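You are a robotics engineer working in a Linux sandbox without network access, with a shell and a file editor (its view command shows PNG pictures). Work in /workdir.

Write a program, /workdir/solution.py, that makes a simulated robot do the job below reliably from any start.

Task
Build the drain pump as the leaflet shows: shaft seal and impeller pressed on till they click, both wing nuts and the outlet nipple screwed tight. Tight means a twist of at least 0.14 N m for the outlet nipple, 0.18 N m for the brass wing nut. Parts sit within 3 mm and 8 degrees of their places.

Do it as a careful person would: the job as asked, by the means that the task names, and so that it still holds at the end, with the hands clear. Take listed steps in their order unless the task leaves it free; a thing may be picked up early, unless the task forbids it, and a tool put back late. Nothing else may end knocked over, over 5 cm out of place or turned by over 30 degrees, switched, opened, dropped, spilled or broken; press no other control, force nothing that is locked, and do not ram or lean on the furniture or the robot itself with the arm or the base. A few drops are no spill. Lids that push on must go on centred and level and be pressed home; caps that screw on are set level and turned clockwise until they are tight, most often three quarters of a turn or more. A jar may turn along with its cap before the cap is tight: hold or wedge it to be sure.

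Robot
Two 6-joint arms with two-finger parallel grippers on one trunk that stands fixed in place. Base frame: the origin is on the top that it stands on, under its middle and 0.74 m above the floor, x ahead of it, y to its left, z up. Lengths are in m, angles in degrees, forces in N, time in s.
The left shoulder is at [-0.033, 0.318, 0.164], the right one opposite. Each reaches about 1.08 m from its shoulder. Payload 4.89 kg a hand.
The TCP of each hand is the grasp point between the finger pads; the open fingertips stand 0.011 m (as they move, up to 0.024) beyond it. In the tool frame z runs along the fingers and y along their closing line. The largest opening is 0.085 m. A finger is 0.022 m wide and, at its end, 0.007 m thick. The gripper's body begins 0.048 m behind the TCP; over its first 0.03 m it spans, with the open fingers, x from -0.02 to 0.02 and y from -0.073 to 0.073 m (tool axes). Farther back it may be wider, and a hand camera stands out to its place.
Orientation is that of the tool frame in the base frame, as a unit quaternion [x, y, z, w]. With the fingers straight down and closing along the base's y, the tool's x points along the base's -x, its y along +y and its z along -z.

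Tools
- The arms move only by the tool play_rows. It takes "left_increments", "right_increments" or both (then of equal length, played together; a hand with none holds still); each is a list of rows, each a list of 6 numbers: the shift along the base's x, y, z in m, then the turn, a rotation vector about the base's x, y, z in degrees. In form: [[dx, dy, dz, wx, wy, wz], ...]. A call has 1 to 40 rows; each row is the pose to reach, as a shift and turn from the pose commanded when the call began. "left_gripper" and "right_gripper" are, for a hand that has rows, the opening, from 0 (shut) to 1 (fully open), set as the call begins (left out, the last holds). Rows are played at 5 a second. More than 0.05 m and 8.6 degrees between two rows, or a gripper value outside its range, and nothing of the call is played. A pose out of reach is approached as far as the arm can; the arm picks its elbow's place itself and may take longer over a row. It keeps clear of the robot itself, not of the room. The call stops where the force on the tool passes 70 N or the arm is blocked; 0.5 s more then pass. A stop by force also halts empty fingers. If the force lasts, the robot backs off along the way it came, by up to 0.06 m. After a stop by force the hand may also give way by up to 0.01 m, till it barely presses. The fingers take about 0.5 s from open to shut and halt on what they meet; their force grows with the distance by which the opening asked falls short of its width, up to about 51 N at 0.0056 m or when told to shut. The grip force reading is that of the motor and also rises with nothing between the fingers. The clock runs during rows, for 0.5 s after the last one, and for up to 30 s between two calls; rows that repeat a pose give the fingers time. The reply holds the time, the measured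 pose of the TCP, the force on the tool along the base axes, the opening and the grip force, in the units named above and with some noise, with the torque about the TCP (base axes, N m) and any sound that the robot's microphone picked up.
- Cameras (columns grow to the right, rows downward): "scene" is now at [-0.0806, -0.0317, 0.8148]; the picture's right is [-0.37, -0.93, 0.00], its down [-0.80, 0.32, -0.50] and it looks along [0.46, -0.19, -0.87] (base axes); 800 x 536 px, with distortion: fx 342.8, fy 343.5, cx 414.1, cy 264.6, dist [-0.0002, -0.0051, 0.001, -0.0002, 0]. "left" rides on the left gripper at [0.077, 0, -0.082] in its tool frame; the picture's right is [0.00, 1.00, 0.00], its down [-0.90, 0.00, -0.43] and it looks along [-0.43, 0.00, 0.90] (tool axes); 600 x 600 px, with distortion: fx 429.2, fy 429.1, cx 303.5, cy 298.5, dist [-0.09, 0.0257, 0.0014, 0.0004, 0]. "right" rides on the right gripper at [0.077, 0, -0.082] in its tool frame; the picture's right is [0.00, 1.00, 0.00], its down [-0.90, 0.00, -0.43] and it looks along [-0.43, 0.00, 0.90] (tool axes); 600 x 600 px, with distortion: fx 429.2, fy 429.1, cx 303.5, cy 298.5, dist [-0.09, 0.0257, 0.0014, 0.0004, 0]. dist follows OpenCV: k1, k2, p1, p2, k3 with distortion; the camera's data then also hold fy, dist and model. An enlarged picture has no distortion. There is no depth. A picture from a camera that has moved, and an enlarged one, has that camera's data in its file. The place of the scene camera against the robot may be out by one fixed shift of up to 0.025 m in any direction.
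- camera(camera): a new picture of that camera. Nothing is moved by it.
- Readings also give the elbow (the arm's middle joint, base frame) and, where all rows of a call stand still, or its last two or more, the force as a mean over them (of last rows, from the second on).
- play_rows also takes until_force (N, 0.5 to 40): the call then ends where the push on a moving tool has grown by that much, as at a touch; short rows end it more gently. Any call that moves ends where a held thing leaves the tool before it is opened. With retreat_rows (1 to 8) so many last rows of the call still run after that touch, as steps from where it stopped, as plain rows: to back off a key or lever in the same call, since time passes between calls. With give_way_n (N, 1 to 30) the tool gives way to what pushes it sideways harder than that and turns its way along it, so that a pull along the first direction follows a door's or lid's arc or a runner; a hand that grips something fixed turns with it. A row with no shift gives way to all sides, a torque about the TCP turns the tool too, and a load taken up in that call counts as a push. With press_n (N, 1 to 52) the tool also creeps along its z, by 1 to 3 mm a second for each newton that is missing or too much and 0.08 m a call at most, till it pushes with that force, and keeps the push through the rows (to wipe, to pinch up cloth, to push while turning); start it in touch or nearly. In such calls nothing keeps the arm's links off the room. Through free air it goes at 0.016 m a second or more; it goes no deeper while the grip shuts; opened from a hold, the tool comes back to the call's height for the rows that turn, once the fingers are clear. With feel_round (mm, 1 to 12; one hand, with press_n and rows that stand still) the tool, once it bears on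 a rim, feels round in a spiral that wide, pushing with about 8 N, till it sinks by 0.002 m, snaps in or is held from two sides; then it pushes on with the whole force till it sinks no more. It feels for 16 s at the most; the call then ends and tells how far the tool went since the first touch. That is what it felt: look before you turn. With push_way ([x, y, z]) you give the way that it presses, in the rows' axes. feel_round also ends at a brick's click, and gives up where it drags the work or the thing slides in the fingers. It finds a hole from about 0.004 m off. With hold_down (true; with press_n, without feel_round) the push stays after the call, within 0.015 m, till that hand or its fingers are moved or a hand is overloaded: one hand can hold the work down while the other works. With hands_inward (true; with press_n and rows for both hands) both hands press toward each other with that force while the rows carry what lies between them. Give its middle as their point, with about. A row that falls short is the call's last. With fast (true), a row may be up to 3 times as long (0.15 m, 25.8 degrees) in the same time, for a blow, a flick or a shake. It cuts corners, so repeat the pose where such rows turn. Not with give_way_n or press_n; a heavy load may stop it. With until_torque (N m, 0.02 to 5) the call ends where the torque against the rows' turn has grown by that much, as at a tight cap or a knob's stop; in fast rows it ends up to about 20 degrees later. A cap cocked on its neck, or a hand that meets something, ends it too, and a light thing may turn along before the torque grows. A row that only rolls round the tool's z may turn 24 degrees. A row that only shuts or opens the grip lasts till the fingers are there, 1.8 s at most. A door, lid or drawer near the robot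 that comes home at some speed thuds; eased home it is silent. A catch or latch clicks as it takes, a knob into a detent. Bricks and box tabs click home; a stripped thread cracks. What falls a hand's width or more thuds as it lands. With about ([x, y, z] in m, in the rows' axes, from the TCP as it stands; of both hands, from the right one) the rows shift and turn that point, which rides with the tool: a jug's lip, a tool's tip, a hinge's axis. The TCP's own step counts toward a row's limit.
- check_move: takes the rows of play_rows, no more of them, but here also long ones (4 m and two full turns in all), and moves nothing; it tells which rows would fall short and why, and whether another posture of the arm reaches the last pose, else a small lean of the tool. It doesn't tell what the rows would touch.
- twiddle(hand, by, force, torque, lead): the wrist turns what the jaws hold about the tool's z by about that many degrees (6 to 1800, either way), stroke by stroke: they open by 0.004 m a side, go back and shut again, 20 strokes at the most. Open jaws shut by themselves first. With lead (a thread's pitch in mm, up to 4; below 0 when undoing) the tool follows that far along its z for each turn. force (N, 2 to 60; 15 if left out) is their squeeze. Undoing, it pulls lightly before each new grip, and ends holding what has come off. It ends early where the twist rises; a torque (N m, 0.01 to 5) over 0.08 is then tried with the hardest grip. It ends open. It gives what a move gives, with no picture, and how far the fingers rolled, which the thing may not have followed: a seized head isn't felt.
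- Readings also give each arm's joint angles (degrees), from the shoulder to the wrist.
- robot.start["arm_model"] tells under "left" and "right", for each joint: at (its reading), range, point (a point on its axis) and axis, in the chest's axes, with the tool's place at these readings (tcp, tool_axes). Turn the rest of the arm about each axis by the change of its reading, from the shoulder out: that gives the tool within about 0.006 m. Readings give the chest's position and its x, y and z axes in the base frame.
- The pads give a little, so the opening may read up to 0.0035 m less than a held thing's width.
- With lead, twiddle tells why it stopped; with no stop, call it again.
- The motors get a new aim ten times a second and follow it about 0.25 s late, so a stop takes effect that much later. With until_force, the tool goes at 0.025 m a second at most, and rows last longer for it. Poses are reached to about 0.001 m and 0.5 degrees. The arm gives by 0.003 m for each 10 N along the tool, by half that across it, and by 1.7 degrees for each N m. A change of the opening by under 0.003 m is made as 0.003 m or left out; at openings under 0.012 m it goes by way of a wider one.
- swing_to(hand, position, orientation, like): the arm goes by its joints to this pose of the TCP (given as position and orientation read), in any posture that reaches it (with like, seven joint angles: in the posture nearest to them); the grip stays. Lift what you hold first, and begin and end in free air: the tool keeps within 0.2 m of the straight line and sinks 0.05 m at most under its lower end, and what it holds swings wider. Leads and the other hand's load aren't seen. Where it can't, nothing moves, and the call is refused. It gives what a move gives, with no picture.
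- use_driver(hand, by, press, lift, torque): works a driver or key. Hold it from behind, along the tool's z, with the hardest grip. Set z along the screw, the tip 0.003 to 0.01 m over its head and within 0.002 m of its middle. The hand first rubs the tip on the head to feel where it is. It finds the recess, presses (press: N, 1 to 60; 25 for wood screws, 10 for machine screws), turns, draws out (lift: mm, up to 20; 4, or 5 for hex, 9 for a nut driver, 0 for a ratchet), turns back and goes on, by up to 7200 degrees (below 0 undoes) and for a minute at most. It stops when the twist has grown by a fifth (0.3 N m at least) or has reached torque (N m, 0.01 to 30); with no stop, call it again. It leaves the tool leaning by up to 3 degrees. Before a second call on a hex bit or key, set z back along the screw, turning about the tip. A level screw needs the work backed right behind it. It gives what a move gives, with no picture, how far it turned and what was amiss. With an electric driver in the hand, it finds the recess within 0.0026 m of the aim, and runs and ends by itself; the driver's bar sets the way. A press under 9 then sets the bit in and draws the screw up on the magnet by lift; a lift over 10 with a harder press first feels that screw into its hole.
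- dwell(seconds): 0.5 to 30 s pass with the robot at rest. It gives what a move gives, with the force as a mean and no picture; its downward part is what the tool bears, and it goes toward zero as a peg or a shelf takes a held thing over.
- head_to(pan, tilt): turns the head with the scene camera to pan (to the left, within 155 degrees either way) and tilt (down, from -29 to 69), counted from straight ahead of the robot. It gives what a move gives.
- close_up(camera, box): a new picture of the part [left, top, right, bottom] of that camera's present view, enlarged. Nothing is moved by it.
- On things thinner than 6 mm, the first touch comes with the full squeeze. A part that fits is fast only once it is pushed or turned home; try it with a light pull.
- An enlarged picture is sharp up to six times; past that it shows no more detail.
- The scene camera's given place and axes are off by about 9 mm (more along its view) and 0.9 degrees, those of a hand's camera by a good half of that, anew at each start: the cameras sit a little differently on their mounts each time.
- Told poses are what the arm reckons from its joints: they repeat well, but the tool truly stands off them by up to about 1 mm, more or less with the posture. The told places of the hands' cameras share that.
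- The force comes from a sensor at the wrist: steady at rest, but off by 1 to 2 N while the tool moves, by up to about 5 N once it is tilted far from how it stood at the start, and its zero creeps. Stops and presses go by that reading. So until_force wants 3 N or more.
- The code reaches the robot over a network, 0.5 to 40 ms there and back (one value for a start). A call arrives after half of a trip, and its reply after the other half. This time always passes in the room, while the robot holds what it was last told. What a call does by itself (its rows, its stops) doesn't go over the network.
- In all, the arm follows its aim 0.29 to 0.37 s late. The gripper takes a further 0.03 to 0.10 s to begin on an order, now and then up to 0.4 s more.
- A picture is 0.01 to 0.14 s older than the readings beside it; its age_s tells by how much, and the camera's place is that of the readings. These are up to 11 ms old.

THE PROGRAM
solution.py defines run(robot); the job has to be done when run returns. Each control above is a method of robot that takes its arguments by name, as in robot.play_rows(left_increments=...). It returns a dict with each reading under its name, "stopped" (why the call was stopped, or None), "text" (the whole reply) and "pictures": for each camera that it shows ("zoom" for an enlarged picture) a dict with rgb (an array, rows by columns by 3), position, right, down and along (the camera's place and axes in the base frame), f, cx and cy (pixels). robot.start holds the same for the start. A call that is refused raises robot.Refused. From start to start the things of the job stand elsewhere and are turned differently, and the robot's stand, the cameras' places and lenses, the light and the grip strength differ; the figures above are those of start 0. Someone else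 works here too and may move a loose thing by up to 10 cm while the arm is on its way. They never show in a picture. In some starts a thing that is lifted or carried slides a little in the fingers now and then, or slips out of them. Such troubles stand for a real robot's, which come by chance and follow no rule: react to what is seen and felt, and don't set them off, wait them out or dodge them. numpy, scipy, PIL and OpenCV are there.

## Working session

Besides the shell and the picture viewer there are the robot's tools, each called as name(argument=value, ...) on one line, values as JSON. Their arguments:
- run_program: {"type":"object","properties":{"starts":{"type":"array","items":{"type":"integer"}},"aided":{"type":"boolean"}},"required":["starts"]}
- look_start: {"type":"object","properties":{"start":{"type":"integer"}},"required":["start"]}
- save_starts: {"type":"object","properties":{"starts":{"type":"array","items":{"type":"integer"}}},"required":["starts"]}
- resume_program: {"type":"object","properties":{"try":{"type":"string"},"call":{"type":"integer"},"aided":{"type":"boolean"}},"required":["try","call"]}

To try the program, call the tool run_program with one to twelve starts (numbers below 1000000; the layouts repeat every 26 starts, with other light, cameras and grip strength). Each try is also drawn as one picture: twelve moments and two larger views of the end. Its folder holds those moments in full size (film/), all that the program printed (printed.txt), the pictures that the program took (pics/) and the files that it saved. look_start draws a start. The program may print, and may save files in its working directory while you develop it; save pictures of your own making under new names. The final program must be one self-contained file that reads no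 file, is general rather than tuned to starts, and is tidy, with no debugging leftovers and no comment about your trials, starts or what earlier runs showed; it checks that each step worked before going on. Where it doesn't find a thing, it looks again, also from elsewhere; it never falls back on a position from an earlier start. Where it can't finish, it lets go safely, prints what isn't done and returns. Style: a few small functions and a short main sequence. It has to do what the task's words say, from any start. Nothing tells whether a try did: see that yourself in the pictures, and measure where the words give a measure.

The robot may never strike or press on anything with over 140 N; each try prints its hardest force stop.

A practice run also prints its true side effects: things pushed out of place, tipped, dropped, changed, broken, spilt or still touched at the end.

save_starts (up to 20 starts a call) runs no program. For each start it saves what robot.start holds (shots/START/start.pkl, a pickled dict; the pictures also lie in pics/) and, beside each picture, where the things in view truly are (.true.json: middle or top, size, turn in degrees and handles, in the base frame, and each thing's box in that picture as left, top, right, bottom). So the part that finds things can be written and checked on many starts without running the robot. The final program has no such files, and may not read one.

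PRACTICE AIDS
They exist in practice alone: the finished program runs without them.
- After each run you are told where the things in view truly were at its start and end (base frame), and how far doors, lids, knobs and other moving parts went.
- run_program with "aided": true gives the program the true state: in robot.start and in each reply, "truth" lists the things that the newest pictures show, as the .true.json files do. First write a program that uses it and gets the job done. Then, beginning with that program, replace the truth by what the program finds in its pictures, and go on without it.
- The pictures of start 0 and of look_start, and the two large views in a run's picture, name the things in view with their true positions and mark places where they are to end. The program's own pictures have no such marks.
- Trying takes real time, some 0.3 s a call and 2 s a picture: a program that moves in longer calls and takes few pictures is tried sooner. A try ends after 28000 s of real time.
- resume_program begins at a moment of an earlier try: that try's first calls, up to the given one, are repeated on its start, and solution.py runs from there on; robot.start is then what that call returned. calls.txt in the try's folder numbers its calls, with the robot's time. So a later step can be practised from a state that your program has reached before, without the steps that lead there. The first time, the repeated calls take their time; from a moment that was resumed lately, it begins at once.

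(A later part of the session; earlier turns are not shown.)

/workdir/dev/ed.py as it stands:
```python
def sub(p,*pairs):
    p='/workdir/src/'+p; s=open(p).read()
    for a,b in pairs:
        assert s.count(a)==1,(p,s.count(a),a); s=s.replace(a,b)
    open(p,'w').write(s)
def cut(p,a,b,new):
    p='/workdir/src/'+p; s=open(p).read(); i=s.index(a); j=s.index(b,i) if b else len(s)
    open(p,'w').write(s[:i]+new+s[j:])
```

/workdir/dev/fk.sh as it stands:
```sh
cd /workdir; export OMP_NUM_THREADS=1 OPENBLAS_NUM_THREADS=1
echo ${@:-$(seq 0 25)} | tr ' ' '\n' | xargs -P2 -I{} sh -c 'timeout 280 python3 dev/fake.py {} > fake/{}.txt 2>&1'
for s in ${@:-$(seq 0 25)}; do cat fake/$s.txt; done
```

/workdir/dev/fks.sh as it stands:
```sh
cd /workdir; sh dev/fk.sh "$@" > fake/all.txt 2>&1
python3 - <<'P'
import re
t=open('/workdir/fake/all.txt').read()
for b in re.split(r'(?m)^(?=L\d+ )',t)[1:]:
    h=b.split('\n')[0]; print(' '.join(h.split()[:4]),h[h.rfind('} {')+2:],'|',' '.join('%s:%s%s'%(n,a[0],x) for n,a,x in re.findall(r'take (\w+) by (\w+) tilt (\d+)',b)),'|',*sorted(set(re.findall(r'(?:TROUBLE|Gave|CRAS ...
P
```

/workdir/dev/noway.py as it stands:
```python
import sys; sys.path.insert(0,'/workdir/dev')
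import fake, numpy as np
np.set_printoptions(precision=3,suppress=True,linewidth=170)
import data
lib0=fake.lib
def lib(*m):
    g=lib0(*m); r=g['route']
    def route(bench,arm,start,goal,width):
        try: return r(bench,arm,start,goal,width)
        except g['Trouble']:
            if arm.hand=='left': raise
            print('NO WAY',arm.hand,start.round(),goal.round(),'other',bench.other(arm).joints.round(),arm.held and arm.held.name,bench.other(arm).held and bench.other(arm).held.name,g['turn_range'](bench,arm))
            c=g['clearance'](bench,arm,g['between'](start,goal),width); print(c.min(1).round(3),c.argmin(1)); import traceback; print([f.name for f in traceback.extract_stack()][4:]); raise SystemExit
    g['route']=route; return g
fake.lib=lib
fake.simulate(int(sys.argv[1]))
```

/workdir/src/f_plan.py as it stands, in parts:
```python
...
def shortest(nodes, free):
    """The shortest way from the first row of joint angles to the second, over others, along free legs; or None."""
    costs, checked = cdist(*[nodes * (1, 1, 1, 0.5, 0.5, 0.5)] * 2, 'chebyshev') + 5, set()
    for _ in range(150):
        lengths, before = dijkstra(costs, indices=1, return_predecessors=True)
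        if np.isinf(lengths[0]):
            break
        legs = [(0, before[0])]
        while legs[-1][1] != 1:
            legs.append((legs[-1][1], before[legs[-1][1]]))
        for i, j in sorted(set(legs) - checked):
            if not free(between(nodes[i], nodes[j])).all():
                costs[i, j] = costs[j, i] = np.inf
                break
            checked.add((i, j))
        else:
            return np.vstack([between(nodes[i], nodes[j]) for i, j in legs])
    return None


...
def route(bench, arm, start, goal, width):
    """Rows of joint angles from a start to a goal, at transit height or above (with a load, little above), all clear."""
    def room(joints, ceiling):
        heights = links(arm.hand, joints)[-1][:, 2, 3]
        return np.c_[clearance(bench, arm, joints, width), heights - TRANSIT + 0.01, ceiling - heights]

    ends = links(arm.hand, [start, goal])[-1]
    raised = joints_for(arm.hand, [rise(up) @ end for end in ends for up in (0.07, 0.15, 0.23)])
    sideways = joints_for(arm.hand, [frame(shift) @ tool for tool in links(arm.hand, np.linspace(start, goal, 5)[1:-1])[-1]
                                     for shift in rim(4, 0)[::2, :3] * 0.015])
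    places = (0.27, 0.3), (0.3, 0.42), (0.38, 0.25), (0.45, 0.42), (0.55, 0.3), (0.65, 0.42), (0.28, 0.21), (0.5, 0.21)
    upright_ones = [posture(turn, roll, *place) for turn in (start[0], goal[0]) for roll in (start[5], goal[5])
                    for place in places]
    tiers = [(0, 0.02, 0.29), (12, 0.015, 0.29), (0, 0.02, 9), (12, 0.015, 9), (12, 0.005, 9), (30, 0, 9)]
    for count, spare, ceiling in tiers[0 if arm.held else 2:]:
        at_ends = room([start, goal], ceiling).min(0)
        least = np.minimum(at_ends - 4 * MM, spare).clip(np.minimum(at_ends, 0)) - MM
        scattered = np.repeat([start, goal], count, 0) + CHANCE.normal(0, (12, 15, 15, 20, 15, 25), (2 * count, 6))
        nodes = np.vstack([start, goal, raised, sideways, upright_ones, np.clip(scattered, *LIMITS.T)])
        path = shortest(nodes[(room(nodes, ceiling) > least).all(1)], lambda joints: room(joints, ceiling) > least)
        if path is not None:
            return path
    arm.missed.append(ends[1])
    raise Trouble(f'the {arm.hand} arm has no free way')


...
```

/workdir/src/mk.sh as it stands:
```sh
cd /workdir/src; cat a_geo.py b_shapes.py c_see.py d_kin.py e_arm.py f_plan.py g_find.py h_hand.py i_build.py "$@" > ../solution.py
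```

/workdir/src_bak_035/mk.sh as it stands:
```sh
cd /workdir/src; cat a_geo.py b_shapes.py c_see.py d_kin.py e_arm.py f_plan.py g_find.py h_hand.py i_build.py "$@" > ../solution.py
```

```bash
cd /workdir && sed -i "s/            if arm.hand=='left': raise/            if any(f.name=='make_way' for f in __import__('traceback').extract_stack()): raise/" dev/noway.py; python3 dev/noway.py 8 & python3 dev/noway.py 13; wait
```

```text
NO WAY left [129. -24.  98.  74.  90.  -0.] [ 61.  12.  94. 106.  90. -14.] other [105. -24.  98.  74.  90.   0.] None None (np.float64(-69.3129974903909), np.float64(128.6870025096091))
[ 0.104  0.104  0.104  0.104  0.104  0.104  0.104  0.104  0.102  0.089  0.077  0.064  0.05   0.037  0.024  0.011 -0.003 -0.017 -0.03  -0.043 -0.055 -0.07  -0.079 -0.067
 -0.058 -0.049 -0.039 -0.028 -0.019 -0.015 -0.008 -0.001  0.007  0.017  0.027  0.038  0.047  0.052  0.059  0.067  0.077  0.088  0.1    0.104  0.104  0.1    0.097] [ 6  6  6  6  6  6  6  6 47 47 47 47 47 47 47 47 47 47 47 47 47 47 47 48 50 50 51 51 44 41 41 41 41 41 41 41 47 47 47 47 47 47 47  6  6 61 60]
['attempt', 'wrapped', 'start_thread', 'fetch', 'make_handy', 'relocate', 'calibrate', 'go', 'travel', 'route']
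NO WAY right [120. -24.  98.  74.  90.  -0.] [ 68.  11.  97. 109.  90. -22.] other [120. -24.  98.  74.  90.  -0.] None None (np.float64(-166.0003417516349), np.float64(167.9996582483651))
[ 0.104  0.104  0.104  0.104  0.097  0.082  0.068  0.054  0.039  0.024  0.01  -0.005 -0.02  -0.034 -0.047 -0.063 -0.075 -0.075 -0.062 -0.051 -0.04  -0.029 -0.022 -0.02
 -0.014 -0.006  0.002  0.012  0.022  0.033  0.043  0.052  0.062  0.073  0.084  0.092] [ 6  6  6  6 47 47 47 47 47 47 47 47 47 47 47 47 47 48 49 51 51 45 44 41 41 41 41 41 41 41 42 42 42 42 42 60]
['attempt', 'wrapped', 'stand_motor', 'make_handy', 'calibrate', 'go', 'travel', 'route']
```

```bash
cd /workdir && python3 - <<'E'
import sys; sys.path.insert(0,'dev')
from ed import *
sub('f_plan.py',("[start, goal, raised, sideways, upright_ones,","[start, goal, raised, upright_ones, sideways[:2 * count],"),
("for _ in range(150):","for _ in range(300):"))
E
sh dev/fks.sh
```

```text
L0 t=575 h=[0.03/0.11/0.19] cpu=11 {} | seal:r12 impeller:r35 | 
L1 t=562 h=[0.04/0.05/0.1] cpu=10 {} | impeller:r24 nipple:r12 | 
L2 t=738 h=[0.02/0.04/0.12] cpu=22 {} | seal:r24 impeller:r12 nut:r12 ball:r35 nipple:r35 | 
L3 t=653 h=[0.04/0.14/0.22] cpu=24 {} | motor:r0 seal:r12 impeller:r12 | 
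L4 t=690 h=[0.04/0.17/0.36] cpu=32 {} | impeller:r12 ring:r12 housing:r12 nut:r12 nipple:l12 | 
L5 t=632 h=[0.04/0.1/0.16] cpu=15 {} | motor:r0 seal:r12 impeller:r24 ring:r12 | 
L6 t=520 h=[0.03/0.09/0.15] cpu=9 {} | impeller:r12 | 
L7 t=504 h=[0.04/0.1/0.16] cpu=7 {} |  | 
L8 t=837 h=[0.07/0.13/0.18] cpu=23 {} | motor:l0 seal:r35 | 
L9 t=546 h=[0.03/0.07/0.14] cpu=9 {} | impeller:r12 ball:r12 | 
L10 t=704 h=[0.03/0.08/0.17] cpu=14 {'right-arm': (0.018, 'lay_housing', 231)} | ring:r24 housing:l12 nut:r35 nut:r45 ball:r12 nipple:r12 | 
L11 t=714 h=[0.03/0.09/0.22] cpu=16 {} | motor:l0 seal:r35 impeller:r12 ring:l0 nut:r35 ball:r35 | 
L12 t=598 h=[0.04/0.04/0.08] cpu=11 {} | motor:l0 ball:r24 | 
L13 t=637 h=[0.04/0.06/0.13] cpu=12 {} | nut:l0 ball:l0 nipple:r35 | 
L14 t=570 h=[0.03/0.04/0.1] cpu=10 {} | impeller:r12 ball:r24 | 
L15 t=649 h=[0.04/0.04/0.08] cpu=12 {} | seal:r35 impeller:l0 nut:r12 nipple:r24 | 
L16 t=612 h=[0.03/0.06/0.19] cpu=12 {} | seal:r12 impeller:l12 nut:r12 | 
L17 t=644 h=[0.04/0.17/0.29] cpu=15 {} | motor:l0 impeller:r24 | 
L18 t=607 h=[0.04/0.13/0.17] cpu=16 {} | motor:r12 impeller:r12 | 
L19 t=673 h=[0.03/0.13/0.22] cpu=16 {} | motor:l0 impeller:r24 nut:r12 ball:r24 | 
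L20 t=563 h=[0.03/0.06/0.18] cpu=10 {} | impeller:r12 nut:r24 | 
L21 t=662 h=[0.03/0.11/0.18] cpu=17 {} | motor:l0 seal:r12 impeller:r24 | 
L22 t=578 h=[0.04/0.06/0.13] cpu=9 {} | seal:r12 impeller:r24 | 
L23 t=566 h=[0.03/0.05/0.12] cpu=10 {} | seal:r12 impeller:r35 | 
L24 t=544 h=[0.02/0.05/0.11] cpu=9 {} | seal:r24 nut:r12 | 
L25 t=633 h=[0.04/0.09/0.17] cpu=14 {} | motor:l12 seal:r12 impeller:r35 ball:r12 | 
```

```bash
cd /workdir && rm -rf src_bak_036 && cp -r src src_bak_036 && sh src/mk.sh x_dbg.py y.py && python3 -c "import ast;ast.parse(open('solution.py').read())"; df -h /workdir | tail -1
```

```text
/dev/vda        252G  4.2G   77G   6% /
```

run_program(starts=[63,64,65,66,67,68,69,70,71,72,73,74])

```text
start 63: the program ran to its end; ended at 1086 s after 720 calls; force stops 0; side effects: none; picture: runs/040_start63/film.png
truly, at the start (base frame, m): drain pump motor middle [0.141, -0.276, 0.056], turned -106.0 degrees; sealing ring middle [-0.035, 0.182, 0.022], turned -18.0 degrees; pump housing middle [0.373, -0.29, 0.029], turned 137.0 degrees; impeller middle [-0.085, -0.223, 0.007], turned 60.0 degrees; brass wing nut middle [0.258, -0.138, 0.009], turned -39.0 degrees; brass wing nut middle [0.258, -0.377, 0.009], turned -112.0 degrees; outlet nipple middle [0.068, -0.151, 0.02], turned -65.0 degrees; leaflet middle [0.323, 0.046, 0.133], turned -51.0 degrees
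truly, at the end (base frame, m): drain pump motor middle [0.168, -0.085, 0.056], turned -109.0 degrees; sealing ring middle [0.168, -0.085, 0.068], turned 17.0 degrees; pump housing middle [0.148, -0.078, 0.1], turned -109.0 degrees; check ball middle [0.116, -0.067, 0.103], turned -74.0 degrees; impeller middle [0.168, -0.085, 0.091], turned 81.0 degrees; brass wing nut middle [0.184, -0.036, 0.112], turned 23.0 degrees; brass wing nut middle [0.151, -0.134, 0.112], turned 177.0 degrees; outlet nipple middle [0.115, -0.067, 0.123], turned 37.0 degrees; leaflet middle [0.323, 0.046, 0.133], turned -51.0 degrees; small parts board middle [-0.006, 0.173, 0.01], turned -18.0 degrees
END t=1086 pics=169 cpu=61

start 64: the program ran to its end; ended at 1073 s after 668 calls; force stops 0; side effects: none; picture: runs/040_start64/film.png
truly, at the start (base frame, m): drain pump motor middle [0.245, -0.417, 0.056], turned 75.0 degrees; sealing ring middle [0.159, -0.19, 0.022], turned -63.0 degrees; pump housing middle [0.437, -0.546, 0.029], turned -112.0 degrees; check ball middle [0.105, 0.004, 0.008], turned 14.0 degrees; shaft seal middle [0.269, -0.147, 0.006], turned -173.0 degrees; impeller middle [0.461, -0.347, 0.007], turned 175.0 degrees; brass wing nut middle [0.719, -0.579, 0.009], turned 34.0 degrees; brass wing nut middle [0.567, -0.487, 0.009], turned -138.0 degrees; outlet nipple middle [0.547, -0.414, 0.02], turned 12.0 degrees; leaflet middle [0.5, -0.123, 0.133], turned -48.0 degrees; small parts board middle [0.173, -0.216, 0.01], turned -63.0 degrees
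truly, at the end (base frame, m): drain pump motor middle [0.23, 0.15, 0.056], turned 75.0 degrees; sealing ring middle [0.229, 0.15, 0.068], turned 157.0 degrees; pump housing middle [0.25, 0.144, 0.1], turned 75.0 degrees; check ball middle [0.283, 0.136, 0.103], turned -60.0 degrees; shaft seal middle [0.23, 0.15, 0.077], turned -169.0 degrees; impeller middle [0.23, 0.15, 0.091], turned -95.0 degrees; brass wing nut middle [0.243, 0.2, 0.112], turned -157.0 degrees; brass wing nut middle [0.216, 0.1, 0.112], turned 16.0 degrees; outlet nipple middle [0.283, 0.136, 0.123], turned 112.0 degrees; leaflet middle [0.5, -0.123, 0.133], turned -48.0 degrees
END t=1073 pics=159 cpu=70 ['11:the nut was not where it had been seen', '15:the nipple was not where it had been seen']

start 65: the program ran to its end; ended at 1012 s after 665 calls; force stops 0; side effects: none; picture: runs/040_start65/film.png
truly, at the start (base frame, m): drain pump motor middle [0.225, -0.172, 0.056], turned -34.0 degrees; sealing ring middle [0.06, 0.137, 0.022], turned -69.0 degrees; pump housing middle [0.587, -0.354, 0.029], turned -31.0 degrees; check ball middle [0.136, -0.292, 0.008], turned 30.0 degrees; shaft seal middle [0.089, -0.142, 0.006], turned -89.0 degrees; impeller middle [0.162, -0.043, 0.007], turned 38.0 degrees; brass wing nut middle [0.106, -0.249, 0.009], turned -111.0 degrees; brass wing nut middle [0.433, -0.399, 0.009], turned -98.0 degrees; leaflet middle [0.408, -0.031, 0.133], turned -48.0 degrees
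truly, at the end (base frame, m): drain pump motor middle [0.223, -0.174, 0.056], turned -35.0 degrees; sealing ring middle [0.223, -0.174, 0.068], turned -9.0 degrees; pump housing middle [0.211, -0.191, 0.1], turned -35.0 degrees; check ball middle [0.191, -0.219, 0.103], turned -45.0 degrees; impeller middle [0.223, -0.174, 0.091], turned 15.0 degrees; brass wing nut middle [0.265, -0.204, 0.112], turned -20.0 degrees; brass wing nut middle [0.18, -0.144, 0.112], turned 165.0 degrees; outlet nipple middle [0.191, -0.22, 0.123], turned 18.0 degrees; leaflet middle [0.408, -0.031, 0.133], turned -48.0 degrees; small parts board middle [0.073, 0.109, 0.01], turned -69.0 degrees
END t=1012 pics=158 cpu=54 ['11:there is no room for the fingers round the nut']

start 66: the program ran to its end; ended at 916 s after 616 calls; force stops 0; side effects: none; picture: runs/040_start66/film.png
truly, at the start (base frame, m): drain pump motor middle [0.379, -0.487, 0.056], turned -21.0 degrees; sealing ring middle [0.087, -0.075, 0.022], turned -63.0 degrees; pump housing middle [0.706, -0.511, 0.029], turned 172.0 degrees; shaft seal middle [0.23, -0.141, 0.006], turned 83.0 degrees; impeller middle [0.278, -0.351, 0.007], turned 1.0 degrees; brass wing nut middle [0.336, -0.316, 0.009], turned 177.0 degrees; brass wing nut middle [0.433, -0.71, 0.009], turned 122.0 degrees; outlet nipple middle [0.544, -0.532, 0.02], turned 144.0 degrees; leaflet middle [0.491, -0.151, 0.133], turned -44.0 degrees
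truly, at the end (base frame, m): drain pump motor middle [0.376, -0.488, 0.056], turned -22.0 degrees; sealing ring middle [0.377, -0.489, 0.068], turned 59.0 degrees; pump housing middle [0.369, -0.508, 0.1], turned -22.0 degrees; impeller middle [0.376, -0.488, 0.091], turned -93.0 degrees; brass wing nut middle [0.328, -0.469, 0.112], turned -58.0 degrees; brass wing nut middle [0.424, -0.508, 0.112], turned -76.0 degrees; outlet nipple middle [0.356, -0.54, 0.123], turned 160.0 degrees
END t=916 pics=144 cpu=42

start 67: the program ran to its end; ended at 1155 s after 712 calls; force stops 1, the hardest at 70 N; side effects: none; picture: runs/040_start67/film.png
truly, at the start (base frame, m): drain pump motor middle [0.295, -0.278, 0.056], turned -157.0 degrees; sealing ring middle [0.124, -0.061, 0.022], turned -46.0 degrees; pump housing middle [0.562, -0.549, 0.029], turned -21.0 degrees; check ball middle [0.082, -0.127, 0.008], turned 126.0 degrees; shaft seal middle [0.133, -0.313, 0.006], turned -120.0 degrees; impeller middle [0.276, 0.086, 0.007], turned -99.0 degrees; brass wing nut middle [0.44, -0.483, 0.009], turned 111.0 degrees; brass wing nut middle [0.522, -0.716, 0.009], turned -147.0 degrees; outlet nipple middle [0.201, -0.399, 0.02], turned 138.0 degrees; leaflet middle [0.465, -0.145, 0.133], turned -43.0 degrees; small parts board middle [0.145, -0.083, 0.01], turned -46.0 degrees
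truly, at the end (base frame, m): drain pump motor middle [0.351, -0.328, 0.056], turned 158.0 degrees; sealing ring middle [0.351, -0.327, 0.069], turned -113.0 degrees; pump housing middle [0.359, -0.308, 0.1], turned 158.0 degrees; check ball middle [0.372, -0.275, 0.103], turned -70.0 degrees; impeller middle [0.351, -0.328, 0.091], turned 168.0 degrees; brass wing nut middle [0.399, -0.347, 0.112], turned -22.0 degrees; brass wing nut middle [0.302, -0.309, 0.112], turned 159.0 degrees; outlet nipple middle [0.372, -0.277, 0.123], turned 140.0 degrees; leaflet middle [0.465, -0.145, 0.133], turned -43.0 degrees; small parts board middle [0.145, -0.083, 0.01], turned -46.0 degrees
END t=1155 pics=170 cpu=95 ['2:the left arm was held up on its way', '5:the left hand met something', '14:the ball sits askew in the fingers']

start 68: the program ran to its end; ended at 1038 s after 685 calls; force stops 0; side effects: none; picture: runs/040_start68/film.png
truly, at the start (base frame, m): drain pump motor middle [0.379, -0.539, 0.056], turned 49.0 degrees; sealing ring middle [0.133, -0.097, 0.022], turned -20.0 degrees; pump housing middle [0.579, -0.574, 0.029], turned 159.0 degrees; check ball middle [0.268, -0.226, 0.008], turned 101.0 degrees; shaft seal middle [0.282, -0.384, 0.006], turned 59.0 degrees; impeller middle [0.056, -0.296, 0.007], turned -48.0 degrees; brass wing nut middle [0.275, -0.283, 0.009], turned -99.0 degrees; brass wing nut middle [0.379, -0.328, 0.009], turned -25.0 degrees; outlet nipple middle [0.668, -0.425, 0.02], turned 2.0 degrees; leaflet middle [0.517, -0.148, 0.133], turned -40.0 degrees; small parts board middle [0.162, -0.107, 0.01], turned -20.0 degrees
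truly, at the end (base frame, m): drain pump motor middle [0.38, -0.538, 0.056], turned 49.0 degrees; sealing ring middle [0.379, -0.538, 0.068], turned -44.0 degrees; pump housing middle [0.396, -0.552, 0.1], turned 49.0 degrees; check ball middle [0.423, -0.574, 0.103], turned 126.0 degrees; impeller middle [0.38, -0.538, 0.091], turned 119.0 degrees; brass wing nut middle [0.414, -0.499, 0.112], turned 105.0 degrees; brass wing nut middle [0.346, -0.578, 0.112], turned 70.0 degrees; outlet nipple middle [0.422, -0.574, 0.123], turned -15.0 degrees
END t=1038 pics=164 cpu=56 ['9:the nut was not under the hand', '9:the nut was not where it had been seen', '9:the right arm was held up on its way']

start 69: the program ran to its end; ended at 1091 s after 686 calls; force stops 0; side effects: none; picture: runs/040_start69/film.png
truly, at the start (base frame, m): drain pump motor middle [0.256, -0.409, 0.056], turned 144.0 degrees; sealing ring middle [0.067, -0.097, 0.022], turned -16.0 degrees; pump housing middle [0.577, -0.475, 0.029], turned -116.0 degrees; check ball middle [0.306, -0.163, 0.008], turned 73.0 degrees; shaft seal middle [0.197, -0.169, 0.006], turned 173.0 degrees; impeller middle [0.193, -0.26, 0.007], turned -115.0 degrees; brass wing nut middle [0.442, -0.341, 0.009], turned 119.0 degrees; brass wing nut middle [0.377, -0.616, 0.009], turned 125.0 degrees; outlet nipple middle [0.656, -0.592, 0.02], turned -80.0 degrees; leaflet middle [0.467, -0.111, 0.133], turned -42.0 degrees
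truly, at the end (base frame, m): drain pump motor middle [0.173, 0.182, 0.056], turned 144.0 degrees; sealing ring middle [0.172, 0.182, 0.068], turned 43.0 degrees; pump housing middle [0.185, 0.199, 0.1], turned 144.0 degrees; check ball middle [0.206, 0.227, 0.103], turned 102.0 degrees; impeller middle [0.173, 0.182, 0.091], turned 94.0 degrees; brass wing nut middle [0.215, 0.151, 0.112], turned 1.0 degrees; brass wing nut middle [0.13, 0.212, 0.112], turned 21.0 degrees; outlet nipple middle [0.206, 0.227, 0.123], turned 100.0 degrees; folded green shorts middle [-0.277, 0.287, 0.008], turned -46.0 degrees
END t=1091 pics=159 cpu=63 ['9:the right arm was held up on its way', '11:the right arm was held up on its way']

start 70: the program ran to its end; ended at 1029 s after 648 calls; force stops 0; side effects: none; picture: runs/040_start70/film.png
truly, at the start (base frame, m): drain pump motor middle [0.227, -0.313, 0.056], turned -145.0 degrees; sealing ring middle [0.157, -0.088, 0.022], turned -58.0 degrees; pump housing middle [0.678, -0.451, 0.029], turned -97.0 degrees; check ball middle [0.412, -0.313, 0.008], turned -145.0 degrees; shaft seal middle [0.43, -0.363, 0.006], turned 5.0 degrees; impeller middle [0.086, -0.183, 0.007], turned 155.0 degrees; brass wing nut middle [0.491, -0.486, 0.009], turned 138.0 degrees; brass wing nut middle [0.336, -0.448, 0.009], turned 28.0 degrees; leaflet middle [0.508, -0.146, 0.133], turned -35.0 degrees; small parts board middle [0.173, -0.113, 0.01], turned -58.0 degrees
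truly, at the end (base frame, m): drain pump motor middle [0.234, 0.149, 0.056], turned 32.0 degrees; sealing ring middle [0.234, 0.149, 0.068], turned -63.0 degrees; pump housing middle [0.246, 0.131, 0.1], turned 32.0 degrees; check ball middle [0.265, 0.103, 0.103], turned -149.0 degrees; shaft seal middle [0.234, 0.149, 0.077], turned -54.0 degrees; impeller middle [0.234, 0.149, 0.091], turned 93.0 degrees; brass wing nut middle [0.278, 0.177, 0.112], turned 11.0 degrees; brass wing nut middle [0.19, 0.121, 0.112], turned 29.0 degrees; outlet nipple middle [0.264, 0.102, 0.123], turned 156.0 degrees; small parts board middle [0.173, -0.113, 0.01], turned -58.0 degrees; leaflet middle [0.508, -0.146, 0.133], turned -35.0 degrees
END t=1029 pics=151 cpu=63 ['9:the nut was not under the hand', '9:the nut was not where it had been seen']

start 71: the program ran to its end; ended at 2352 s after 1000 calls; force stops 0; side effects: none; picture: runs/040_start71/film.png
truly, at the start (base frame, m): drain pump motor middle [0.213, -0.339, 0.056], turned -106.0 degrees; sealing ring middle [0.134, -0.058, 0.022], turned -9.0 degrees; pump housing middle [0.664, -0.524, 0.029], turned 134.0 degrees; check ball middle [0.26, -0.444, 0.008], turned -28.0 degrees; shaft seal middle [0.21, -0.183, 0.006], turned 35.0 degrees; impeller middle [0.085, -0.233, 0.007], turned -134.0 degrees; brass wing nut middle [0.481, -0.411, 0.009], turned -123.0 degrees; brass wing nut middle [0.319, -0.397, 0.009], turned 27.0 degrees; outlet nipple middle [0.604, -0.609, 0.02], turned 172.0 degrees; leaflet middle [0.52, -0.159, 0.133], turned -41.0 degrees
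truly, at the end (base frame, m): drain pump motor middle [0.231, 0.121, 0.056], turned -106.0 degrees; pump housing middle [0.21, 0.127, 0.1], turned -107.0 degrees; check ball middle [0.26, -0.444, 0.008], turned -28.0 degrees; brass wing nut middle [0.141, -0.049, 0.019], turned -97.0 degrees; brass wing nut middle [0.245, 0.171, 0.113], turned -70.0 degrees; outlet nipple middle [0.604, -0.609, 0.02], turned 172.0 degrees; leaflet middle [0.52, -0.159, 0.133], turned -41.0 degrees
Gave up: found no nut. Not done: start the second wing nut; run the second wing nut down; tighten the wing nuts; put the ball in; start the nipple; run the nipple down; tighten the nipple. END t=2352 pics=383 cpu=598 ['9:the right arm was held up on its way', '9:the right arm was held up on its way', '11:the nut was not where it had been seen', '11:the nut was not where it had been seen', '11:found no nut', '11:found no nut', '11:found no nut', '11:found no nut', '11:the nut was not where it had been seen', '11:found no nut']

start 72: the program ran to its end; ended at 1012 s after 655 calls; force stops 0; side effects: none; picture: runs/040_start72/film.png
truly, at the start (base frame, m): drain pump motor middle [0.322, -0.326, 0.056], turned 59.0 degrees; sealing ring middle [0.16, -0.079, 0.022], turned -42.0 degrees; pump housing middle [0.509, -0.395, 0.029], turned 68.0 degrees; check ball middle [0.148, 0.012, 0.008], turned 35.0 degrees; shaft seal middle [0.241, -0.189, 0.006], turned -92.0 degrees; impeller middle [0.178, -0.211, 0.007], turned 135.0 degrees; brass wing nut middle [0.694, -0.56, 0.009], turned 30.0 degrees; brass wing nut middle [0.288, -0.518, 0.009], turned 54.0 degrees; outlet nipple middle [0.356, -0.641, 0.02], turned 35.0 degrees; leaflet middle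 [0.499, -0.108, 0.133], turned -45.0 degrees; small parts board middle [0.183, -0.1, 0.01], turned -42.0 degrees
truly, at the end (base frame, m): drain pump motor middle [0.324, -0.328, 0.056], turned 61.0 degrees; sealing ring middle [0.323, -0.328, 0.068], turned -35.0 degrees; pump housing middle [0.342, -0.339, 0.1], turned 61.0 degrees; check ball middle [0.372, -0.356, 0.103], turned 30.0 degrees; shaft seal middle [0.324, -0.328, 0.077], turned -107.0 degrees; impeller middle [0.324, -0.328, 0.091], turned 110.0 degrees; brass wing nut middle [0.298, -0.374, 0.112], turned 128.0 degrees; brass wing nut middle [0.349, -0.283, 0.112], turned -31.0 degrees; outlet nipple middle [0.372, -0.356, 0.123], turned 80.0 degrees; leaflet middle [0.499, -0.108, 0.133], turned -45.0 degrees; small parts board middle [0.183, -0.1, 0.01], turned -42.0 degrees
END t=1012 pics=157 cpu=65 ['11:the nut slipped from the fingers', '11:the nut was not under the hand', '11:the nut was not where it had been seen']

start 73: the program ran to its end; ended at 973 s after 652 calls; force stops 0; side effects: none; picture: runs/040_start73/film.png
truly, at the start (base frame, m): drain pump motor middle [0.246, -0.392, 0.056], turned -81.0 degrees; sealing ring middle [0.147, -0.089, 0.022], turned -53.0 degrees; pump housing middle [0.711, -0.428, 0.029], turned -61.0 degrees; check ball middle [0.242, -0.058, 0.008], turned -29.0 degrees; shaft seal middle [0.239, -0.225, 0.006], turned -57.0 degrees; brass wing nut middle [0.536, -0.451, 0.009], turned -119.0 degrees; brass wing nut middle [0.395, -0.434, 0.009], turned -20.0 degrees; outlet nipple middle [0.288, -0.587, 0.02], turned -122.0 degrees; leaflet middle [0.516, -0.146, 0.133], turned -41.0 degrees; small parts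 board middle [0.165, -0.113, 0.01], turned -53.0 degrees
truly, at the end (base frame, m): drain pump motor middle [0.381, -0.271, 0.056], turned 145.0 degrees; sealing ring middle [0.381, -0.271, 0.068], turned -135.0 degrees; pump housing middle [0.393, -0.253, 0.1], turned 145.0 degrees; check ball middle [0.414, -0.225, 0.103], turned -130.0 degrees; impeller middle [0.381, -0.271, 0.091], turned 135.0 degrees; brass wing nut middle [0.338, -0.24, 0.112], turned 155.0 degrees; brass wing nut middle [0.423, -0.301, 0.112], turned 144.0 degrees; outlet nipple middle [0.413, -0.225, 0.123], turned -52.0 degrees; leaflet middle [0.516, -0.146, 0.133], turned -41.0 degrees; small parts board middle [0.165, -0.113, 0.01], turned -53.0 degrees
END t=973 pics=155 cpu=54

start 74: the program ran to its end; ended at 1329 s after 771 calls; force stops 0; side effects: none; picture: runs/040_start74/film.png
truly, at the start (base frame, m): drain pump motor middle [0.319, -0.353, 0.056], turned -163.0 degrees; sealing ring middle [0.163, -0.086, 0.022], turned -60.0 degrees; pump housing middle [0.62, -0.543, 0.029], turned 1.0 degrees; check ball middle [0.289, -0.204, 0.008], turned -163.0 degrees; shaft seal middle [0.049, -0.163, 0.006], turned -27.0 degrees; impeller middle [0.127, -0.226, 0.007], turned -80.0 degrees; brass wing nut middle [0.474, -0.733, 0.009], turned 33.0 degrees; brass wing nut middle [0.661, -0.669, 0.009], turned -141.0 degrees; outlet nipple middle [0.47, -0.487, 0.02], turned 79.0 degrees; leaflet middle [0.508, -0.168, 0.133], turned -43.0 degrees; small parts board middle [0.178, -0.112, 0.01], turned -60.0 degrees
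truly, at the end (base frame, m): drain pump motor middle [0.319, -0.352, 0.056], turned -162.0 degrees; sealing ring middle [0.32, -0.353, 0.068], turned 106.0 degrees; pump housing middle [0.313, -0.332, 0.1], turned -162.0 degrees; check ball middle [0.303, -0.3, 0.103], turned 175.0 degrees; impeller middle [0.319, -0.352, 0.091], turned 128.0 degrees; brass wing nut middle [0.369, -0.336, 0.112], turned -32.0 degrees; brass wing nut middle [0.27, -0.368, 0.112], turned -68.0 degrees; outlet nipple middle [0.302, -0.299, 0.123], turned 147.0 degrees; leaflet middle [0.508, -0.168, 0.133], turned -43.0 degrees; small parts board middle [0.178, -0.111, 0.01], turned -60.0 degrees
END t=1330 pics=207 cpu=183 ['3:neither hand can move the seal', '3:neither hand can move the seal', '3:the seal was not where it had been seen', '3:the seal was not where it had been seen', '9:the nut was not where it had been seen', '9:the nut was not where it had been seen', '11:neither hand can move the nut', '11:the nut was not where it had been seen']
```

```bash
cd /workdir; awk '/STEP 9/,/STEP 10/' runs/040_start71/log.txt | cut -c1-200 | head -40; awk '/STEP 11/,0' runs/040_start71/log.txt | cut -c1-200 | head -50; grep 'inv ' runs/040_start71/log.txt
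```

```text
STEP 9 start the first wing nut call 220 t=335 cpu=35
   track nut True (481.1 -410.3 0.0 | 57.4 lean 0.0) share 0.82 o047_nut
   track nut True (481.2 -410.4 0.0 | 56.9 lean 0.0) share 0.80 o048_nut
  r:reach_rou #228 t=348 (482.1 -410.3 28.6 | 57.0 lean 0.5) w=28.3 g=0 F=[0.  0.1 1.1] T=[-0.02  0.    0.  ]  
  r:reach_rou #229 t=349 (482.2 -410.4 25.7 | 57.0 lean 0.5) w=28.3 g=0 F=[-0.1  0.3  0.7] T=[-0.05 -0.01  0.01]  
  r:take    #231 t=352 (481.4 -411.1 50.5 | 57.0 lean 0.5) w=14.8 g=38 F=[ 0.2 -0.1  0. ] T=[ 0.02  0.01 -0.01]  
   holds nut True (481.1 -411.2 25.3 | 57.4 lean 0.0) share 0.83 o049_held hold (0.3 -0.1 25.2 | -0.5 lean 0.5)
  r:follow  #235 t=365 (129.8 -29.2 89.4 | 43.9 lean 0.5) w=0.0 g=28 F=[-0.1 -0.2  0.9] T=[ 0.03 -0.02  0.01] stopped in row 8 (right hand): the held thing left the tool; the commanded pose is now the
  r:follow  #236 t=366 (130.4 -27.8 88.2 | 44.3 lean 0.1) w=0.0 g=29 F=[-0.6 -0.2  0.9] T=[ 0.04 -0.08  0.  ]  
  r:follow  #237 t=368 (139.6 -46.5 82.3 | 31.3 lean 0.2) w=0.0 g=27 F=[-0.5  0.2  1.2] T=[-0.04 -0.07  0.01]  
TROUBLE the right arm was held up on its way ['start_thread', 'line_up', 'hover', 'go', 'travel', 'follow']
  r:free_hand #238 t=370 (139.4 -47.8 199.8 | 31.4 lean 0.2) w=0.0 g=29 F=[0.2 0.2 0.2] T=[-0.03  0.03 -0.01]  
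  r:release #240 t=374 (140.3 -48.0 249.7 | 30.9 lean 0.2) w=28.1 g=0 F=[-0.5  0.3  0.1] T=[-0.03 -0.07 -0.02]  
  l:free_hand #241 t=375 (386.2 368.5 419.6 | -165.2 lean 0.3) w=68.4 g=0 F=[-0.2  0.4 -0.3] T=[-0.07 -0.03 -0.01]  
   seen board (202.9 -69.2 0.0 | -8.7 lean 0.0) doubt 0.012 score 0.83
   seen motor (230.1 120.8 0.0 | -105.3 lean 0.0) doubt 0.012 score 0.78
   seen board (202.1 -68.3 0.0 | -8.7 lean 0.0) doubt 0.012 score 0.78
   seen board (202.2 -69.9 0.0 | -8.6 lean 0.0) doubt 0.012 score 0.75
   seen motor (229.5 120.9 0.0 | -105.3 lean 0.0) doubt 0.025 score 0.69
   seen board (201.9 -70.2 0.0 | -8.6 lean 0.0) doubt 0.012 score 0.70
   seen ball (260.3 -445.0 0.0 | 0.0 lean 0.0) doubt 0.012 score 0.91
   seen nut (318.0 -397.7 0.0 | 28.1 lean 0.0) doubt 0.012 score 0.73
   seen nipple (605.7 -608.7 0.0 | 0.0 lean 0.0) doubt 0.012 score 0.63
   seen nipple (603.9 -607.0 0.0 | -0.0 lean 0.0) doubt 0.012 score 0.70
   seen board (202.6 -69.7 0.0 | -8.7 lean 0.0) doubt 0.012 score 0.75
   seen motor (230.1 120.3 0.0 | -105.1 lean 0.0) doubt 0.012 score 0.82
   seen nipple (604.0 -610.4 0.0 | 0.0 lean 0.0) doubt 0.012 score 0.65
   seen board (201.6 -70.7 0.0 | -8.6 lean 0.0) doubt 0.012 score 0.67
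   seen nipple (603.2 -607.1 0.0 | 0.0 lean 0.0) doubt 0.012 score 0.61
   seen nipple (603.0 -609.4 0.0 | -0.0 lean 0.0) doubt 0.012 score 0.69
   seen nipple (605.8 -608.9 0.0 | 0.0 lean 0.0) doubt 0.012 score 0.63
   seen board (205.7 -69.3 0.0 | -8.7 lean 0.0) doubt 0.012 score 0.72
   seen motor (231.1 120.7 0.0 | -105.3 lean 0.0) doubt 0.012 score 0.78
   seen board (202.7 -69.6 0.0 | -8.7 lean 0.0) doubt 0.012 score 0.75
   seen motor (230.2 120.4 0.0 | -105.2 lean 0.0) doubt 0.012 score 0.82
   seen board (201.9 -70.1 0.0 | -8.6 lean 0.0) doubt 0.012 score 0.66
   seen ball (258.8 -442.8 0.0 | -0.0 lean 0.0) doubt 0.012 score 0.94
   seen nut (316.8 -397.1 0.0 | 41.5 lean 0.0) doubt 0.012 score 0.62
   track nut True (318.6 -397.3 0.0 | 26.2 lean 0.0) share 0.82 o050_nut
   track nut True (318.7 -397.1 0.0 | 27.4 lean 0.0) share 0.77 o051_nut
STEP 11 start the second wing nut call 545 t=1145 cpu=215
   seen nipple (603.3 -610.7 0.0 | 0.0 lean 0.0) doubt 0.012 score 0.69
   seen board (206.0 -69.4 0.0 | -8.8 lean 0.0) doubt 0.012 score 0.60
   seen motor (231.0 121.3 0.0 | -106.2 lean 0.0) doubt 0.012 score 0.75
   seen board (202.8 -69.3 0.0 | -11.0 lean 0.0) doubt 0.012 score 0.71
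   seen board (201.1 -69.6 0.0 | -8.5 lean 0.0) doubt 0.012 score 0.73
   seen board (202.3 -69.5 0.0 | -8.6 lean 0.0) doubt 0.012 score 0.79
   seen motor (229.0 121.6 0.0 | -106.0 lean 0.0) doubt 0.012 score 0.64
   seen nipple (605.5 -608.9 0.0 | 0.0 lean 0.0) doubt 0.012 score 0.69
   seen board (201.6 -69.6 0.0 | -8.5 lean 0.0) doubt 0.012 score 0.76
   seen nut (261.7 -448.4 0.0 | 65.3 lean 0.0) doubt 0.012 score 0.49
   track nut False (249.9 -432.5 0.0 | 128.8 lean 0.0) share 0.14 o066_nut
TROUBLE the nut was not where it had been seen ['start_thread', 'fetch', 'make_handy', 'relocate', 'inspect']
  r:free_hand #578 t=1234 (296.7 -389.6 200.1 | 60.0 lean 14.8) w=85.3 g=0 F=[ 0.   0.6 -0.9] T=[-0.09  0.03  0.  ]  
  l:free_hand #579 t=1235 (386.1 368.5 419.6 | -165.2 lean 0.4) w=68.4 g=0 F=[-0.4 -0.3 -0.6] T=[ 0.03 -0.05  0.  ]  
   seen ball (259.7 -444.8 0.0 | 0.0 lean 0.0) doubt 0.012 score 0.94
   seen nipple (605.2 -608.1 0.0 | -0.0 lean 0.0) doubt 0.012 score 0.66
   seen ball (259.1 -445.3 0.0 | -0.0 lean 0.0) doubt 0.012 score 0.97
   seen board (203.8 -69.7 0.0 | -8.7 lean 0.0) doubt 0.012 score 0.78
   seen board (203.1 -69.4 0.0 | -6.5 lean 0.0) doubt 0.012 score 0.67
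   seen board (201.6 -69.8 0.0 | -8.5 lean 0.0) doubt 0.012 score 0.73
   seen board (201.9 -69.6 0.0 | -8.7 lean 0.0) doubt 0.012 score 0.80
   seen motor (228.6 121.6 0.0 | -105.9 lean 0.0) doubt 0.012 score 0.66
   seen nipple (605.5 -608.6 0.0 | 0.0 lean 0.0) doubt 0.012 score 0.71
   seen nipple (603.8 -607.2 0.0 | 0.0 lean 0.0) doubt 0.012 score 0.68
   seen nipple (602.2 -607.9 0.0 | -0.0 lean 0.0) doubt 0.012 score 0.61
   seen board (206.2 -67.9 0.0 | -8.6 lean 0.0) doubt 0.012 score 0.73
   seen board (203.2 -68.9 0.0 | -8.7 lean 0.0) doubt 0.012 score 0.74
   seen motor (230.3 121.6 0.0 | -106.1 lean 0.0) doubt 0.012 score 0.81
   seen nut (134.6 -19.5 0.0 | 171.5 lean 0.0) doubt 0.012 score 0.45
   track nut False (133.2 -18.9 0.0 | 171.4 lean 0.0) share 0.24 o067_nut
TROUBLE the nut was not where it had been seen ['start_thread', 'fetch', 'take', 'look_over', 'inspect']
  r:free_hand #620 t=1345 (134.3 -20.1 200.1 | -8.6 lean 0.3) w=28.3 g=0 F=[0.4 0.4 0.2] T=[-0.04  0.08 -0.02]  
  l:free_hand #621 t=1346 (385.9 368.8 419.5 | -165.2 lean 0.4) w=68.4 g=0 F=[ 0.4 -0.2 -0.5] T=[0.02 0.06 0.01]  
   seen board (202.7 -69.1 0.0 | -8.7 lean 0.0) doubt 0.012 score 0.86
   seen motor (229.5 121.4 0.0 | -106.2 lean 0.0) doubt 0.012 score 0.78
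   seen board (204.6 -68.8 0.0 | -8.7 lean 0.0) doubt 0.012 score 0.77
   seen board (202.4 -70.1 0.0 | -8.6 lean 0.0) doubt 0.012 score 0.76
   seen motor (229.4 120.8 0.0 | -106.4 lean 0.0) doubt 0.025 score 0.68
   seen board (201.9 -70.4 0.0 | -8.6 lean 0.0) doubt 0.012 score 0.69
   seen motor (227.6 119.6 0.0 | -106.2 lean 0.0) doubt 0.025 score 0.75
   seen board (201.5 -68.9 0.0 | -8.7 lean 0.0) doubt 0.012 score 0.70
   seen ball (259.2 -443.7 0.0 | 0.0 lean 0.0) doubt 0.012 score 0.97
   seen nipple (605.9 -608.8 0.0 | -0.0 lean 0.0) doubt 0.012 score 0.67
   seen nipple (603.8 -607.9 0.0 | -0.0 lean 0.0) doubt 0.012 score 0.77
   seen board (202.6 -69.6 0.0 | -8.7 lean 0.0) doubt 0.012 score 0.76
   seen motor (229.6 120.8 0.0 | -106.0 lean 0.0) doubt 0.012 score 0.82
   seen board (201.8 -70.3 0.0 | -8.6 lean 0.0) doubt 0.012 score 0.70
   seen nipple (604.7 -609.7 0.0 | -0.0 lean 0.0) doubt 0.012 score 0.74
   seen board (201.5 -69.9 0.0 | -8.6 lean 0.0) doubt 0.012 score 0.56
   inv leaflet (531.1 -157.6 0.0 | -41.5 lean 0.0) doubt 0.012 score 0.60
   inv board (203.7 -72.9 0.0 | -9.1 lean 0.0) doubt 0.012 score 0.78
   inv ring (134.4 -61.7 19.0 | 0.0 lean 0.0) doubt 0.012 score 0.89
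   inv nipple (605.4 -612.8 0.0 | 0.0 lean 0.0) doubt 0.012 score 0.68
   inv seal (210.7 -188.2 0.0 | 0.0 lean 0.0) doubt 0.012 score 0.70
   inv housing (650.2 -544.1 0.0 | 134.2 lean 0.0) doubt 0.012 score 0.84
   inv impeller (85.3 -238.1 0.0 | 45.5 lean 0.0) doubt 0.012 score 0.80
   inv nut (478.7 -413.8 0.0 | 59.1 lean 0.0) doubt 0.012 score 0.75
   inv ball (263.1 -441.7 0.0 | 0.0 lean 0.0) doubt 0.012 score 0.98
   inv motor (213.6 -344.5 0.0 | -106.1 lean 0.0) doubt 0.012 score 0.81
   inv nut (320.2 -401.1 0.0 | 26.7 lean 0.0) doubt 0.012 score 0.76
```

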